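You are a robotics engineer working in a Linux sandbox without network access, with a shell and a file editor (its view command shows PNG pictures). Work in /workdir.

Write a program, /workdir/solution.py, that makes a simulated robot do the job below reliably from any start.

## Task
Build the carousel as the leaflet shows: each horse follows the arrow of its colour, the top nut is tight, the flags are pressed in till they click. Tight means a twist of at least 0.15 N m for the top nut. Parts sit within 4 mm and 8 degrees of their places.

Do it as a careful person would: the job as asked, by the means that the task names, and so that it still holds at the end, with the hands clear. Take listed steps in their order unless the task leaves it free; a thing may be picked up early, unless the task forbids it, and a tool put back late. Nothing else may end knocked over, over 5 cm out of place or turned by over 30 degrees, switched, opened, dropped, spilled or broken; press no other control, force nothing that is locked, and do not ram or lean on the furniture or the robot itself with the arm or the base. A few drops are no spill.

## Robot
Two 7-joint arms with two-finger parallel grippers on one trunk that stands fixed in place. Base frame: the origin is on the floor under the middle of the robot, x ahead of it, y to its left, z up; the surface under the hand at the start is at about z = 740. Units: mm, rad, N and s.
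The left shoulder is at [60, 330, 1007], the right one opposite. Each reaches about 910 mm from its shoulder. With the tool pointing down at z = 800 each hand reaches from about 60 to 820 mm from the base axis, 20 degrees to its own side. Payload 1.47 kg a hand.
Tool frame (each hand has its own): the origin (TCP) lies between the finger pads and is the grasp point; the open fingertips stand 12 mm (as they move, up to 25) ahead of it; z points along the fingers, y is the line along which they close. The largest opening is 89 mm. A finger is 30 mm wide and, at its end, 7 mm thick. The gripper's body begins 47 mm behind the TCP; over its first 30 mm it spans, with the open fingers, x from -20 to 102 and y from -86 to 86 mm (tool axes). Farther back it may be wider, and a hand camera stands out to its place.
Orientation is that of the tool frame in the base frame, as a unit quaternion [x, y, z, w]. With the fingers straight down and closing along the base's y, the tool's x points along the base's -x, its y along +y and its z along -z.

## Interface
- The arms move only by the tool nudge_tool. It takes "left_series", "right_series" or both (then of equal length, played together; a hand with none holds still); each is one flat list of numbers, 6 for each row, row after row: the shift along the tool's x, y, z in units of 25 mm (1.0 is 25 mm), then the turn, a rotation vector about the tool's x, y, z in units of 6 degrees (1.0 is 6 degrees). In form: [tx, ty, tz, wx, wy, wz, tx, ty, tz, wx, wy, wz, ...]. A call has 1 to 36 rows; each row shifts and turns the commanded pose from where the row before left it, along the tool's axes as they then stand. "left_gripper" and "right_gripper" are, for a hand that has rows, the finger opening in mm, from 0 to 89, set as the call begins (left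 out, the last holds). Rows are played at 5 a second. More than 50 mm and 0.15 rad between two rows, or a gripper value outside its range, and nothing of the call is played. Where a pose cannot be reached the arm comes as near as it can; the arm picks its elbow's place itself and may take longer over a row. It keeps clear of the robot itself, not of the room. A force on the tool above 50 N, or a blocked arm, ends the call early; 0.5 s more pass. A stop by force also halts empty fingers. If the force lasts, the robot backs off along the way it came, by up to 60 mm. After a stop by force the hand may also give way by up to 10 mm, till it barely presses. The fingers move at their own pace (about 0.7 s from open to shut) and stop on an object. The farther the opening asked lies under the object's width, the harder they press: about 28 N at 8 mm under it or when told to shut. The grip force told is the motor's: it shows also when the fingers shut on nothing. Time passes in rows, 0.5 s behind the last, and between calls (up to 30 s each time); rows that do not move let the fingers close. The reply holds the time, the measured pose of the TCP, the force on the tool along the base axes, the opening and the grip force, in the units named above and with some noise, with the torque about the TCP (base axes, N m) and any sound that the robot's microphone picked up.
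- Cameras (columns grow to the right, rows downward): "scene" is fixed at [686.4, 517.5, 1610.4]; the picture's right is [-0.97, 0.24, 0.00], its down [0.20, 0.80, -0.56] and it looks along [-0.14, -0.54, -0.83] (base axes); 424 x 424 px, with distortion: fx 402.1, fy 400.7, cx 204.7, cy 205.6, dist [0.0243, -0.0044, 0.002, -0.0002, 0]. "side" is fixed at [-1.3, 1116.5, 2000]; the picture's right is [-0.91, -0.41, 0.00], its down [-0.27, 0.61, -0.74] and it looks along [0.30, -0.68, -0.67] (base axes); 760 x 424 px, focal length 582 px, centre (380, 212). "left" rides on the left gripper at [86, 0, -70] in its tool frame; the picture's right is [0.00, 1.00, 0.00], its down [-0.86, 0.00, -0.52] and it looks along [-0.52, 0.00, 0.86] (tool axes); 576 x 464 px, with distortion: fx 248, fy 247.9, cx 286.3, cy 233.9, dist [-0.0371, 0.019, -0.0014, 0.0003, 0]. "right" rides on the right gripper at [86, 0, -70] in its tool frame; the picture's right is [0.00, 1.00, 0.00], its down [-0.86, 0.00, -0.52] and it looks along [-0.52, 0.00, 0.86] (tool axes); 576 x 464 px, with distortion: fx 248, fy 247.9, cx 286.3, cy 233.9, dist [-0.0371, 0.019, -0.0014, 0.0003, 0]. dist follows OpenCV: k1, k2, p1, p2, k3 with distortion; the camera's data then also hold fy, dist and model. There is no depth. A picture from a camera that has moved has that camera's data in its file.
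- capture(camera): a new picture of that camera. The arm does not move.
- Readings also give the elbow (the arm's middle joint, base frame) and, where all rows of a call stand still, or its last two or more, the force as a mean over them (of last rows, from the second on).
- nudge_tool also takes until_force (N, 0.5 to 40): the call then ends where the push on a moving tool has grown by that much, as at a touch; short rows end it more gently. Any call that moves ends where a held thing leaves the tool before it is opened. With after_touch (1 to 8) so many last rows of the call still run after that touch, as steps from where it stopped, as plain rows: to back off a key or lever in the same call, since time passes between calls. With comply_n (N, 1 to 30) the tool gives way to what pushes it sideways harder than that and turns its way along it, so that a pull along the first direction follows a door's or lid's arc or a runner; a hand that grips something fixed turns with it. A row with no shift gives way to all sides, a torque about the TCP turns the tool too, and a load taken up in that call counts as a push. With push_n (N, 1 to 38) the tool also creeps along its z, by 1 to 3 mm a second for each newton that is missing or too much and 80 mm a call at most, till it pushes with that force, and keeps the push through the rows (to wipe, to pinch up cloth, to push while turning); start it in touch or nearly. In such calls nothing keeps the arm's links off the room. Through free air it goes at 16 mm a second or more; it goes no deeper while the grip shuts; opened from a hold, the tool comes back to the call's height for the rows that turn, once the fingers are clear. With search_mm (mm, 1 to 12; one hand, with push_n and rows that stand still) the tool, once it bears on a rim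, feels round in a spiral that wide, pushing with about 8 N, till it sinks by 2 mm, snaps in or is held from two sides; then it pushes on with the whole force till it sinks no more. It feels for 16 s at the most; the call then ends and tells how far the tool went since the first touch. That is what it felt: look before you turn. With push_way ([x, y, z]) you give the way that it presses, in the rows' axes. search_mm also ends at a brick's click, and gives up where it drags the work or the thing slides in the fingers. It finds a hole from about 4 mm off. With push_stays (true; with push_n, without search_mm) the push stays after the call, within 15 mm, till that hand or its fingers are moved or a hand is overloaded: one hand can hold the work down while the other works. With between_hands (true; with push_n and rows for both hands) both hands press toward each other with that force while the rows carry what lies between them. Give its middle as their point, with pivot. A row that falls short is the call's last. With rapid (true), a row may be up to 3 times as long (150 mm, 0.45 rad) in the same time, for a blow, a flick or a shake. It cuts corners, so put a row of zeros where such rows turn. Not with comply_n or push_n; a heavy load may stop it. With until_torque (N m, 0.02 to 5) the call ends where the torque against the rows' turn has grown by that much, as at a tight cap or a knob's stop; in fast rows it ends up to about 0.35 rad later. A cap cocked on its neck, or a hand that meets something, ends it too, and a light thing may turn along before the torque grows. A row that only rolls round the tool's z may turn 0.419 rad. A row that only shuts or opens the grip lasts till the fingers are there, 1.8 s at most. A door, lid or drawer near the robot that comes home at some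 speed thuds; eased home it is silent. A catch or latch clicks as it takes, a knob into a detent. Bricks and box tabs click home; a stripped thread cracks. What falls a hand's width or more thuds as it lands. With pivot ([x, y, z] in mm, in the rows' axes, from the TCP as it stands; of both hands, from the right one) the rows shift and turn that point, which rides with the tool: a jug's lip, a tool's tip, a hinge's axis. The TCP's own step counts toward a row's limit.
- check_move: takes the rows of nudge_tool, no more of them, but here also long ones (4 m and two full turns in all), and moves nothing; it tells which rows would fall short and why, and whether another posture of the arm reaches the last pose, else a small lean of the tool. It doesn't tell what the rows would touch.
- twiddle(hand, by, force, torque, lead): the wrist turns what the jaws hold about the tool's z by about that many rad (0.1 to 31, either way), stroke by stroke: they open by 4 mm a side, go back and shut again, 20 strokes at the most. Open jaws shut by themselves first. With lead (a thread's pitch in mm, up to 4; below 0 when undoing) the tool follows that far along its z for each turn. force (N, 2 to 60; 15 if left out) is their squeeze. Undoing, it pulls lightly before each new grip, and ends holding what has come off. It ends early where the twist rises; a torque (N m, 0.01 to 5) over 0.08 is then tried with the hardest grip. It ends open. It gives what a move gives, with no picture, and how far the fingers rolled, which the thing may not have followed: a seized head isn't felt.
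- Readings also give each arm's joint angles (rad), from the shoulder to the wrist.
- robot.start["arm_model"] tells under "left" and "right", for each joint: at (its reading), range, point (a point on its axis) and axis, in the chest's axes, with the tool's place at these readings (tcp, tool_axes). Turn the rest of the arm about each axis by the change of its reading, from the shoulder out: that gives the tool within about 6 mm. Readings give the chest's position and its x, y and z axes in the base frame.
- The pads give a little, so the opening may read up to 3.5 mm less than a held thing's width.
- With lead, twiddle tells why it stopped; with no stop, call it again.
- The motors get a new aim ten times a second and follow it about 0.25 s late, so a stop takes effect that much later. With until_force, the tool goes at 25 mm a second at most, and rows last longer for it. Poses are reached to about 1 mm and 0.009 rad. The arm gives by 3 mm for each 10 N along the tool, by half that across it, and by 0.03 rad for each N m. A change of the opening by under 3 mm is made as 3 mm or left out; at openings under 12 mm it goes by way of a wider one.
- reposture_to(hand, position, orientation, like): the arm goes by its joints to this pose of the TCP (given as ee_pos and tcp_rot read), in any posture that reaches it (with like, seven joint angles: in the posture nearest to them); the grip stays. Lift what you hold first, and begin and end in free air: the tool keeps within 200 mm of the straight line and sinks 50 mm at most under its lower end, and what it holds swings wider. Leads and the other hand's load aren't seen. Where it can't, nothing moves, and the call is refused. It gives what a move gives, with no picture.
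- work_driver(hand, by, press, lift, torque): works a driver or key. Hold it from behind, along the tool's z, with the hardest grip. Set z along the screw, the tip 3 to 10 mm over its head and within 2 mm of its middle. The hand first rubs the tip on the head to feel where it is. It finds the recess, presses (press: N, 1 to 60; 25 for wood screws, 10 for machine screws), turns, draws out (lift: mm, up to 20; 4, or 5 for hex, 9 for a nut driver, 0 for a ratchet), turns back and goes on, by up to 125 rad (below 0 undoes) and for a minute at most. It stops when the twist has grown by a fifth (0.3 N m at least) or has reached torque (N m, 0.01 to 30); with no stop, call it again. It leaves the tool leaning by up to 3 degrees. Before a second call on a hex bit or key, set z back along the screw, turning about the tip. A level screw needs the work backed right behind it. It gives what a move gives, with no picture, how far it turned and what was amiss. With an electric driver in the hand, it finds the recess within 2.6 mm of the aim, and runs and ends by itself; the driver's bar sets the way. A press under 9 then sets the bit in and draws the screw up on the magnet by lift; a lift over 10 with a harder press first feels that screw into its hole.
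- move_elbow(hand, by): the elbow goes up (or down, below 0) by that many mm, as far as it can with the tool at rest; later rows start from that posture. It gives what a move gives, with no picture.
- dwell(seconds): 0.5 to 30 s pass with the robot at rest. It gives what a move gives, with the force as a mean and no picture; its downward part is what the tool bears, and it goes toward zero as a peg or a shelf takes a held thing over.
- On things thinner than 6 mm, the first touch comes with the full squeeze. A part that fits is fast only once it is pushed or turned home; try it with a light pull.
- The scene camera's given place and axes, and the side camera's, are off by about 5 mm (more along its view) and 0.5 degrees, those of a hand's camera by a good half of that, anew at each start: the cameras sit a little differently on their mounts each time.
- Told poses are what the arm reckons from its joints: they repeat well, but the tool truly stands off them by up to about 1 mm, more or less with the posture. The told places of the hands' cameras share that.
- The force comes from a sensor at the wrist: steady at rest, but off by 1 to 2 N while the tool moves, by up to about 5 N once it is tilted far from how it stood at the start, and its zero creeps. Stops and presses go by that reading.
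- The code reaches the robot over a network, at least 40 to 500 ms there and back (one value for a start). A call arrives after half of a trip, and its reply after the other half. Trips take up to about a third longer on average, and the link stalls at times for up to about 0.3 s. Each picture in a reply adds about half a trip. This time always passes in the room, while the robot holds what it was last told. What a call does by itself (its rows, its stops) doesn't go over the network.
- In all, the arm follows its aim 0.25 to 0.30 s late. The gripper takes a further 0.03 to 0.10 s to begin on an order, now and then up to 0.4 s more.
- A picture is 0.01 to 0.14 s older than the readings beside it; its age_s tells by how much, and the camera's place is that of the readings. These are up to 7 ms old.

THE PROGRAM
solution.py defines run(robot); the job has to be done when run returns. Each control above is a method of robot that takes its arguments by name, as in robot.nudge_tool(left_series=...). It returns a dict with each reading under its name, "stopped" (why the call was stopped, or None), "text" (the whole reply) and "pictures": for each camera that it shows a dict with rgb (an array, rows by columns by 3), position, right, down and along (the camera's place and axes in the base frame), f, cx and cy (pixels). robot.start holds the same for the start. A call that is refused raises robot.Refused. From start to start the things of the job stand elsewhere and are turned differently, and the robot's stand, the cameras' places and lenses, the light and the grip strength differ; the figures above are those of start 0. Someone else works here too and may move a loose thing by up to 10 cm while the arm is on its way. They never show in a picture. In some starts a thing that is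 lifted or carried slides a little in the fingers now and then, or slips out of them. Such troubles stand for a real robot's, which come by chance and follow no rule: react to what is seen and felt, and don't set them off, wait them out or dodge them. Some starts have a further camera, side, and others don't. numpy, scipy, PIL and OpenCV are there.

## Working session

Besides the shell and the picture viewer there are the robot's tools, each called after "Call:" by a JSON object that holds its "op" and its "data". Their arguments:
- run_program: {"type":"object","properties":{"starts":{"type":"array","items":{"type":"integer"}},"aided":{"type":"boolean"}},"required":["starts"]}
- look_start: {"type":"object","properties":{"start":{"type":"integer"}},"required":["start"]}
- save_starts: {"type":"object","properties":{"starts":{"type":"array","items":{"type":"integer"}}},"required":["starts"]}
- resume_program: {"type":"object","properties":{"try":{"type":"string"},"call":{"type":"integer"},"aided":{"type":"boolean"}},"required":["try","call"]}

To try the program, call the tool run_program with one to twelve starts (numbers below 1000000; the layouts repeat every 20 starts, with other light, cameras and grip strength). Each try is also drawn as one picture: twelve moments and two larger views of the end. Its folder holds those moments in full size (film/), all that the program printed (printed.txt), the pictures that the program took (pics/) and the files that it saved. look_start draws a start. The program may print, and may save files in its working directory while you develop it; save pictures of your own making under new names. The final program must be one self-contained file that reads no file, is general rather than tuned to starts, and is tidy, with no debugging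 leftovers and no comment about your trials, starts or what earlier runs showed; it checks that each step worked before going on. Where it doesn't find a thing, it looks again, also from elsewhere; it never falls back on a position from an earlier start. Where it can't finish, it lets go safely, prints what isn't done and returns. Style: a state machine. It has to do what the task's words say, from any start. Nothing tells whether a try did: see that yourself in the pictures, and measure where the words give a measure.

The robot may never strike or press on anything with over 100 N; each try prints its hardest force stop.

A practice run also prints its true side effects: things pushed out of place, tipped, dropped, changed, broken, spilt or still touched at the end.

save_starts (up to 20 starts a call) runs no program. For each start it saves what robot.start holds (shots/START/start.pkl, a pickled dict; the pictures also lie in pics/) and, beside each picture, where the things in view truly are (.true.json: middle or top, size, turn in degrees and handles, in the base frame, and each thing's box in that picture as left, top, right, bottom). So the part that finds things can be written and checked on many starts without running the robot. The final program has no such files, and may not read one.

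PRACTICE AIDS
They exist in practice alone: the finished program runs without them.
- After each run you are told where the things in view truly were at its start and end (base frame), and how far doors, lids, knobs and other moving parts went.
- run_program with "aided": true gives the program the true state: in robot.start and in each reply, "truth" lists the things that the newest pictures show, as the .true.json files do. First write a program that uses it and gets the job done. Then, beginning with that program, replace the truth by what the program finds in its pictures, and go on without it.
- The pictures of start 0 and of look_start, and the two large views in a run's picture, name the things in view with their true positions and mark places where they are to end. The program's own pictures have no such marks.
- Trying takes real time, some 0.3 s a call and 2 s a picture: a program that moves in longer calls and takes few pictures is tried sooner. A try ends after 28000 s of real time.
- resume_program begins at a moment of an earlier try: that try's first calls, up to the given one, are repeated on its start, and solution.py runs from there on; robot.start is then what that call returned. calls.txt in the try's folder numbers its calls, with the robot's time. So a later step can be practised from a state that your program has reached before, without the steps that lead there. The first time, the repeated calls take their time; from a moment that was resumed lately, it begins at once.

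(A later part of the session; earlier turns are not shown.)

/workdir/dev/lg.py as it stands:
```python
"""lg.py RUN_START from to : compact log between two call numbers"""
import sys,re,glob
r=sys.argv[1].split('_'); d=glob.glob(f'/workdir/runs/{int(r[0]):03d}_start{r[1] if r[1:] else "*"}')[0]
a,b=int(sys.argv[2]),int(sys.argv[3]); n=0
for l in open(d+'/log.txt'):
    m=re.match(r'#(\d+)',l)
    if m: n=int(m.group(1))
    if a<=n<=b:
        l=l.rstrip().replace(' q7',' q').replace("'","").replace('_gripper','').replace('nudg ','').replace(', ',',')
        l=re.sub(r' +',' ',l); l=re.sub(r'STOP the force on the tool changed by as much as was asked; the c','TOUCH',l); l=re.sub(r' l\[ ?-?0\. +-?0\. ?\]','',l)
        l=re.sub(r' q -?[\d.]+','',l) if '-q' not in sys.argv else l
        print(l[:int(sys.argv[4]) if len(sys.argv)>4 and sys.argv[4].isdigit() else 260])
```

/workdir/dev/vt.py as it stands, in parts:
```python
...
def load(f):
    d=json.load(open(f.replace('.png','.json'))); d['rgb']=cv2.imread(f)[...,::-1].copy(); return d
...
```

```bash
cd /workdir && python3 -c "
import json
d=json.load(open('shots/0/pics/000_scene.true.json'))
for t in d if isinstance(d,list) else d.get('things',d): print(t)
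" | cut -c1-220; cat runs/015_start3/printed.txt | cut -c1-300 | head -30
```

```text
{'name': 'striped column', 'centre': [578.0, -305.0, 793.0], 'size': [34.0, 34.0, 88.0], 'yaw': -90.0, 'tilt': 0, 'foot_top_z': [749.0, 837.0], 'box': [168, 109, 182, 140]}
{'name': 'pink horse', 'centre': [483.0, 335.0, 800.0], 'size': [48.0, 8.0, 102.0], 'yaw': -90.0, 'tilt': 0, 'foot_top_z': [749.0, 851.0], 'box': [281, 327, 295, 354]}
{'name': 'white horse', 'centre': [568.0, 255.0, 800.0], 'size': [48.0, 8.0, 102.0], 'yaw': -90.0, 'tilt': 0, 'foot_top_z': [749.0, 851.0], 'box': [230, 298, 240, 325]}
{'name': 'teal horse', 'centre': [483.0, 255.0, 800.0], 'size': [48.0, 8.0, 102.0], 'yaw': -90.0, 'tilt': 0, 'foot_top_z': [749.0, 851.0], 'box': [268, 289, 280, 315]}
{'name': 'pink horse', 'centre': [483.0, 175.0, 800.0], 'size': [48.0, 8.0, 102.0], 'yaw': -90.0, 'tilt': 0, 'foot_top_z': [749.0, 851.0], 'box': [256, 255, 267, 280]}
{'name': 'white horse', 'centre': [568.0, 335.0, 800.0], 'size': [48.0, 8.0, 102.0], 'yaw': -90.0, 'tilt': 0, 'foot_top_z': [749.0, 851.0], 'box': [240, 337, 251, 365]}
{'name': 'teal horse', 'centre': [568.0, 175.0, 800.0], 'size': [48.0, 8.0, 102.0], 'yaw': -90.0, 'tilt': 0, 'foot_top_z': [749.0, 851.0], 'box': [220, 264, 229, 289]}
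{'name': 'canopy disc', 'centre': [663.0, -185.0, 772.0], 'size': [152.0, 150.0, 23.0], 'yaw': -90.0, 'tilt': 0, 'foot_top_z': [761.0, 784.0], 'box': [125, 147, 182, 192]}
{'name': 'striped roof', 'centre': [503.0, -165.0, 770.0], 'size': [100.0, 100.0, 42.0], 'yaw': -90.0, 'tilt': 0, 'foot_top_z': [749.0, 791.0], 'box': [195, 153, 231, 182]}
{'name': 'top nut', 'centre': [488.0, -290.0, 766.0], 'size': [25.0, 25.0, 34.0], 'yaw': 90.0, 'tilt': 0, 'foot_top_z': [749.0, 782.0], 'box': [203, 125, 212, 137]}
{'name': 'flag peg', 'centre': [658.0, 343.0, 774.0], 'size': [26.0, 12.0, 45.0], 'yaw': -90.0, 'tilt': 0, 'foot_top_z': [752.0, 797.0], 'box': [200, 361, 206, 379]}
{'name': 'flag peg', 'centre': [658.0, 301.0, 774.0], 'size': [26.0, 12.0, 45.0], 'yaw': -90.0, 'tilt': 0, 'foot_top_z': [752.0, 797.0], 'box': [195, 339, 201, 357]}
{'name': 'flag peg', 'centre': [658.0, 259.0, 774.0], 'size': [26.0, 12.0, 45.0], 'yaw': -90.0, 'tilt': 0, 'foot_top_z': [752.0, 797.0], 'box': [191, 319, 196, 336]}
{'name': 'flag peg', 'centre': [658.0, 217.0, 774.0], 'size': [26.0, 12.0, 45.0], 'yaw': -90.0, 'tilt': 0, 'foot_top_z': [752.0, 797.0], 'box': [186, 300, 191, 317]}
{'name': 'flag peg', 'centre': [658.0, 175.0, 774.0], 'size': [26.0, 12.0, 45.0], 'yaw': -90.0, 'tilt': 0, 'foot_top_z': [752.0, 797.0], 'box': [181, 282, 187, 298]}
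{'name': 'flag peg', 'centre': [658.0, 133.0, 774.0], 'size': [26.0, 12.0, 45.0], 'yaw': -90.0, 'tilt': 0, 'foot_top_z': [752.0, 797.0], 'box': [178, 264, 183, 281]}
The carousel is built.
calls 576 real 2098 sim 1014.0
```

View /workdir/runs/015_start3/film.png

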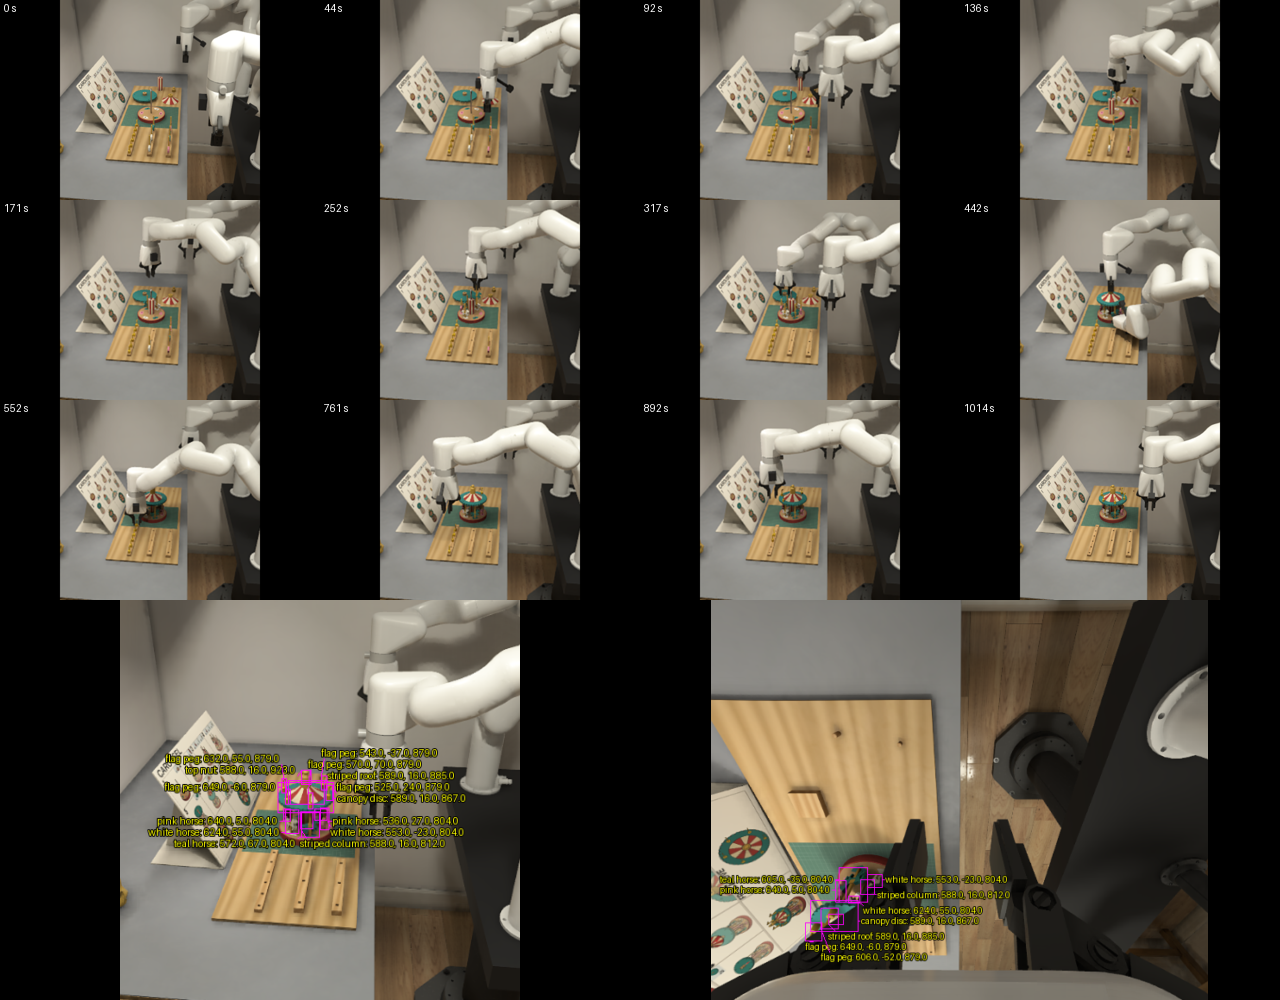

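```bash
cd /workdir && python3 dev/lg.py 15_3 183 217 170 | grep -v " T \(white\|teal\|pink\|striped col\)"
```

```text
#183 PIC right
 T canopy disc [597.0,-15.0,944.0] -90.0 0
 fit base 60 [597.47 20.58 767.97] y0.1 d [-0.04 -0.02 0. ]
 climb base 0.52 [597.5 20.07 767.97] y4.1 d [ 0. -0.53 0. ]
 fit base 61 [597.47 20.58 767.97] y2.1 d [-0.03 0.51 0. ]
 fit base 58 [597.46 20.59 767.97] y4.2 d [-0.04 0.39 0. ]
 fit canopy disc 40 [596.07 -15. 931.75] y0.2 l[-0.18 0.45] d [-0.93 -0.18 -0.09]
#184 324.9 r n2 [598.3,20.1,967.0] b89.9 [-0. -0.6] F [0.0,-0.5,-0.4] Mz 0.0 op 26.0
#185 PIC right
 T canopy disc [598.0,20.0,944.0] -90.0 1
 fit base 12 [597.17 20.76 767.97] y0.1 d [-0.3 0.18 -0. ]
 climb base 0.24 [597.83 20.58 767.97] y-14.9 d [0.36 0. 0. ]
 fit base 15 [597.12 20.77 767.97] y-15.1 d [-0.71 0.19 -0. ]
 fit canopy disc 40 [597.09 20.45 931.58] y0.1 l[-0.22 -0.51] d [-0.28 0.15 -0.37]
== INSERT after #185 canopy disc 9
#186 326.6 r n1 [599.0,20.4,958.0] b89.8 [-0. -0.2] F [-0.1,-0.4,-0.6] Mz 0.01 op 26.0
#187 327.8 r n14 {until_force: 3.5} [598.7,21.0,951.8] b89.8 [ 0.1 -0.1] F [-0.1,0.0,-1.1] Mz 0.0 op 26.0 TOUCH
#188 328.9 r n2 [599.3,20.1,966.9] b89.8 [-0. -0.2] F [-0.2,-0.3,-0.5] Mz 0.01 op 26.0
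== AIM after #188 canopy disc 9
#189 PIC right
 T canopy disc [599.0,20.0,944.0] -90.0 0
 fit base 14 [597.42 20.85 767.97] y0.1 d [-0.04 0.27 0. ]
 climb base 0.27 [597.83 20.58 767.97] y-14.1 d [0.36 0. 0. ]
 fit base 15 [597.62 20.82 767.97] y-14.2 d [-0.21 0.24 0. ]
 fit canopy disc 40 [597.9 19.99 931.69] y0.0 l[-0.24 0.22] d [-0.18 -0.16 0.21]
== INSERT after #189 canopy disc 9
#190 330.4 r n1 [598.9,18.9,958.4] b89.9 [ 0.5 -0.6] F [-0.3,-0.3,-0.7] Mz 0.01 op 26.0
#191 331.2 r n1 [599.0,18.8,956.5] b89.9 [ 0.5 -0.6] F [0.1,-0.7,-0.8] Mz 0.02 op 26.0
#192 332.1 r n1 [599.0,20.0,957.4] b89.9 [ 0.5 -0.6] F [0.0,-0.6,-0.8] Mz 0.01 op 26.0
#193 335.8 r n14 {until_force: 3.5} [599.0,20.3,890.6] b89.9 [ 0.5 -0.5] F [-0.2,-0.6,0.4] Mz 0.0 op 26.0 TOUCH
== RELEASE after #193 canopy disc 9
#194 337.1 r n2 {right: 37.0} [599.0,20.3,890.6] b89.9 [ 0.5 -0.5] F [0.0,-0.5,0.3] Mz -0.01 op 37.2
#195 338.4 r n3 [599.0,20.3,929.1] b89.9 [ 0.5 -0.6] F [-0.2,-0.5,-0.1] Mz 0.01 op 37.2
== CHECK after #195 canopy disc 9
#196 PIC right
 T canopy disc [599.0,20.0,867.0] -90.0 0
 fit base 3 [599.46 20.37 767.97] y0.4 d [ 1.99 -0.21 0. ]
 climb base 0.26 [597.79 20.58 767.97] y0.5 d [0.33 0. 0. ]
 fit base 3 [599.49 20.38 767.97] y0.5 d [ 1.69 -0.2 0. ]
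 climb canopy disc 0.79 [598.37 21.57 855.97] y1.6 d [0.9 0.99 0. ]
 fit canopy disc 57 [597.72 20.62 855.3 ] y0.1 d [-0.65 -0.95 -0.67]
== NEXT after #196 roof 8
== APPROACH after #196 roof 8
#197 340.3 r n2 [598.4,20.5,998.9] b89.9 [ 0.5 -0.5] F [-0.2,-0.1,-0.1] Mz 0.01 op 37.2
#198 343.1 repo r n0 [503.0,-163.9,999.6] b90.2 [-0.2 0.3] F [-0.1,-0.4,0.2] Mz 0.0 op 37.2
#199 344.7 r n5 {right: 42.0} [503.8,-164.6,834.3] b90.3 [-0.1 -0.2] F [0.3,-0.2,0.3] Mz 0.02 op 42.0
#200 PIC right
 T striped roof [503.0,-165.0,770.0] -90.0 0
 climb roof 0.92 [ 501.61 -163.25 748.97] y0.0 d [-1.13 1.83 0. ]
 fit roof 137 [ 501.86 -164.44 748.01] y0.3 d [ 0.25 -1.19 -0.95]
== GRASP after #200 roof 8
#201 346.8 r n1 {right: 42.0} [501.6,-164.8,833.2] b90.2 [-0.1 -0.2] F [0.0,-0.5,0.4] Mz 0.0 op 42.0
#202 348.8 r n7 {until_force: 6} [501.9,-164.4,802.1] b90.3 [ 0. -0.2] F [0.1,-0.5,0.3] Mz 0.01 op 42.0
#203 PIC right
 T striped roof [503.0,-165.0,770.0] -90.0 0
 climb roof 0.85 [ 501.86 -163.46 748.01] y0.3 d [0. 0.98 0. ]
 fit roof 120 [ 502.07 -164.29 748.49] y0.2 d [ 0.2 -0.83 0.47]
#204 350.6 r n2 {right: 0.0} [501.9,-164.4,802.3] b89.8 [-0.1 -0.2] F [0.1,-0.3,0.3] Mz 0.02 op 28.0
#205 352.0 r n4 [501.7,-165.1,834.0] b89.8 [-0. -0.2] F [-0.4,-0.4,-0.2] Mz -0.01 op 28.0
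== CARRY after #205 roof 8
#206 353.6 r n4 [501.6,-164.5,984.1] b89.8 [-0. -0.2] F [0.0,-0.5,-0.2] Mz 0.0 op 28.0
#207 355.8 r n6 [596.9,-14.4,983.9] b89.8 [-0.1 -0.2] F [0.0,-0.4,-0.2] Mz 0.01 op 28.0
== AIM after #207 roof 8
#208 PIC right
 T canopy disc [599.0,20.0,867.0] -90.0 0
 T striped roof [597.0,-15.0,952.0] -90.0 0
 fit canopy disc 50 [598.09 20.41 855.3 ] y0.2 d [ 0.37 -0.21 0. ]
 climb canopy disc 0.7 [598.41 20.41 855.3 ] y-1.1 d [ 0.69 -0.21 0. ]
 fit canopy disc 49 [598.09 20.41 855.3 ] y0.1 d [-0.32 0. 0. ]
 fit canopy disc 50 [598.09 20.41 855.3 ] y0.2 d [1.18 1.1 0. ]
 fit roof 129 [596.15 -14.64 930.82] y0.3 l[-0.03 0.79] d [-0.82 -0.35 0.73]
#209 357.6 r n2 [598.9,19.3,983.0] b89.7 [ 0.1 -0.9] F [0.0,-0.5,-0.5] Mz 0.01 op 28.0
#210 PIC right
 T canopy disc [599.0,20.0,867.0] -90.0 0
 T striped roof [599.0,20.0,951.0] -90.0 1
 fit canopy disc 40 [597.8 20.54 855.3 ] y0.1 d [-0.29 0.13 0. ]
 climb canopy disc 0.62 [597.73 22.21 855.3 ] y0.2 d [-0.36 1.8 0. ]
 fit canopy disc 41 [597.84 20.55 855.3 ] y0.1 d [ 0.11 -1.66 0. ]
 fit canopy disc 40 [597.82 20.56 855.3 ] y0.1 d [-0.27 -1.85 0. ]
 fit roof 130 [597.84 19.94 930.05] y0.2 l[-0.02 0.11] d [-0.17 0.28 0.13]
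== INSERT after #210 roof 8
#211 359.1 r n1 [599.1,19.3,974.8] b89.7 [-0.2 -1. ] F [0.0,-0.4,0.0] Mz 0.01 op 28.0
#212 359.9 r n1 [597.7,20.3,974.3] b89.7 [-0.2 -1. ] F [-0.1,-0.4,-0.1] Mz 0.01 op 28.0
#213 360.8 r n1 [599.0,19.0,975.3] b89.7 [-0. -1.] F [-0.1,-0.4,-0.3] Mz 0.0 op 28.0
#214 364.2 r n13 {until_force: 3.5} [598.8,19.8,917.3] b89.7 [-0.2 -1. ] F [-0.2,-0.4,0.5] Mz 0.01 op 28.0 TOUCH
== RELEASE after #214 roof 8
#215 365.5 r n2 {right: 39.0} [598.8,19.8,917.3] b89.7 [-0.2 -1. ] F [-0.1,-0.3,0.1] Mz 0.01 op 38.8
#216 366.9 r n3 [598.4,19.5,954.5] b89.7 [-0. -1.] F [0.0,-0.2,0.3] Mz 0.01 op 38.8
== CHECK after #216 roof 8
#217 PIC right
 T canopy disc [599.0,20.0,867.0] -90.0 0
 T striped roof [599.0,20.0,885.0] -90.0 0
 fit canopy disc 27 [597.77 20.37 855.3 ] y0.1 d [-0.03 -0.17 0. ]
 climb canopy disc 0.95 [598.25 21.07 855.3 ] y-1.5 d [0.45 0.53 0. ]
 fit canopy disc 23 [597.29 20.66 855.3 ] y-0.4 d [-0.95 -0.41 0. ]
 fit canopy disc 27 [598.02 20.42 855.3 ] y0.3 d [ 0.67 -0.88 0. ]
 climb roof 0.89 [597.16 20.73 863.97] y-0.7 d [-0.36 0.41 0. ]
== NEXT after #217 top nut 7
== APPROACH after #217 top nut 7
```

```bash
cd /workdir && grep -h "left the tool" runs/*/log.txt runs/*/printed.txt | cut -c1-330 | head -5; grep -h "STOP" runs/*/log.txt | sed -E 's/.*STOP //' | cut -c1-60 | sort | uniq -c; grep -h -o "heard[^']*" runs/*/log.txt | sort | uniq -c; cp src/c_job.py dev/c_job_v1.py; cp src/b_arm.py dev/b_arm_v1.py
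```

```text
#348 632.9 nudg r n4 {'push_n': 25} [598.5, 29.3, 773.8] b157.2 [-0.5 -0.8] F [-1.3, -1.2, 1.4] Mz -0.01 op 0.0 q7 -1.876 STOP the held thing left the tool; the commanded pose is now the  
#357 646.6 nudg r n1  [598.4, 22.0, 773.7] b-175.5 [-0.1 -0.2] F [-0.7, -0.2, 1.8] Mz 0.0 op 37.9 q7 -2.32 STOP the held thing left the tool; the commanded pose is now the  
#359 649.3 nudg r n6 {'push_n': 8} [598.7, 20.8, 773.9] b171.5 [-0.1 -0.1] F [-1.8, -0.4, 2.4] Mz 0.0 op 0.0 q7 -2.114 STOP the held thing left the tool; the commanded pose is now the  
#435 717.4 nudg r n4 {'push_n': 25} [602.5, 17.5, 774.0] b-121.8 [-0.9  0.7] F [-1.0, -1.0, 1.1] Mz 0.01 op 0.0 q7 2.513 STOP the held thing left the tool; the commanded pose is now the  
#445 729.7 nudg r n4 {'push_n': 25} [596.9, 25.1, 773.9] b163.9 [-0.2 -0.4] F [-2.1, -2.4, 4.1] Mz 0.0 op 0.0 q7 -1.995 STOP the held thing left the tool; the commanded pose is now the  
     14 it sank and bears again, or is held from two sides; the comm
      2 stopped in row 3 (left hand): the force on the tool changed 
      1 stopped in row 4 (left hand): the force on the tool changed 
      2 stopped in row 5 (left hand): it sank and bears again, or is
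      2 stopped in row 7 (left hand): the force on the tool changed 
     95 the force on the tool changed by as much as was asked; the c
      2 the force on the tool passed its limit at 50 N (the readings
      7 the held thing left the tool; the commanded pose is now the 
     14 heard: snap
```

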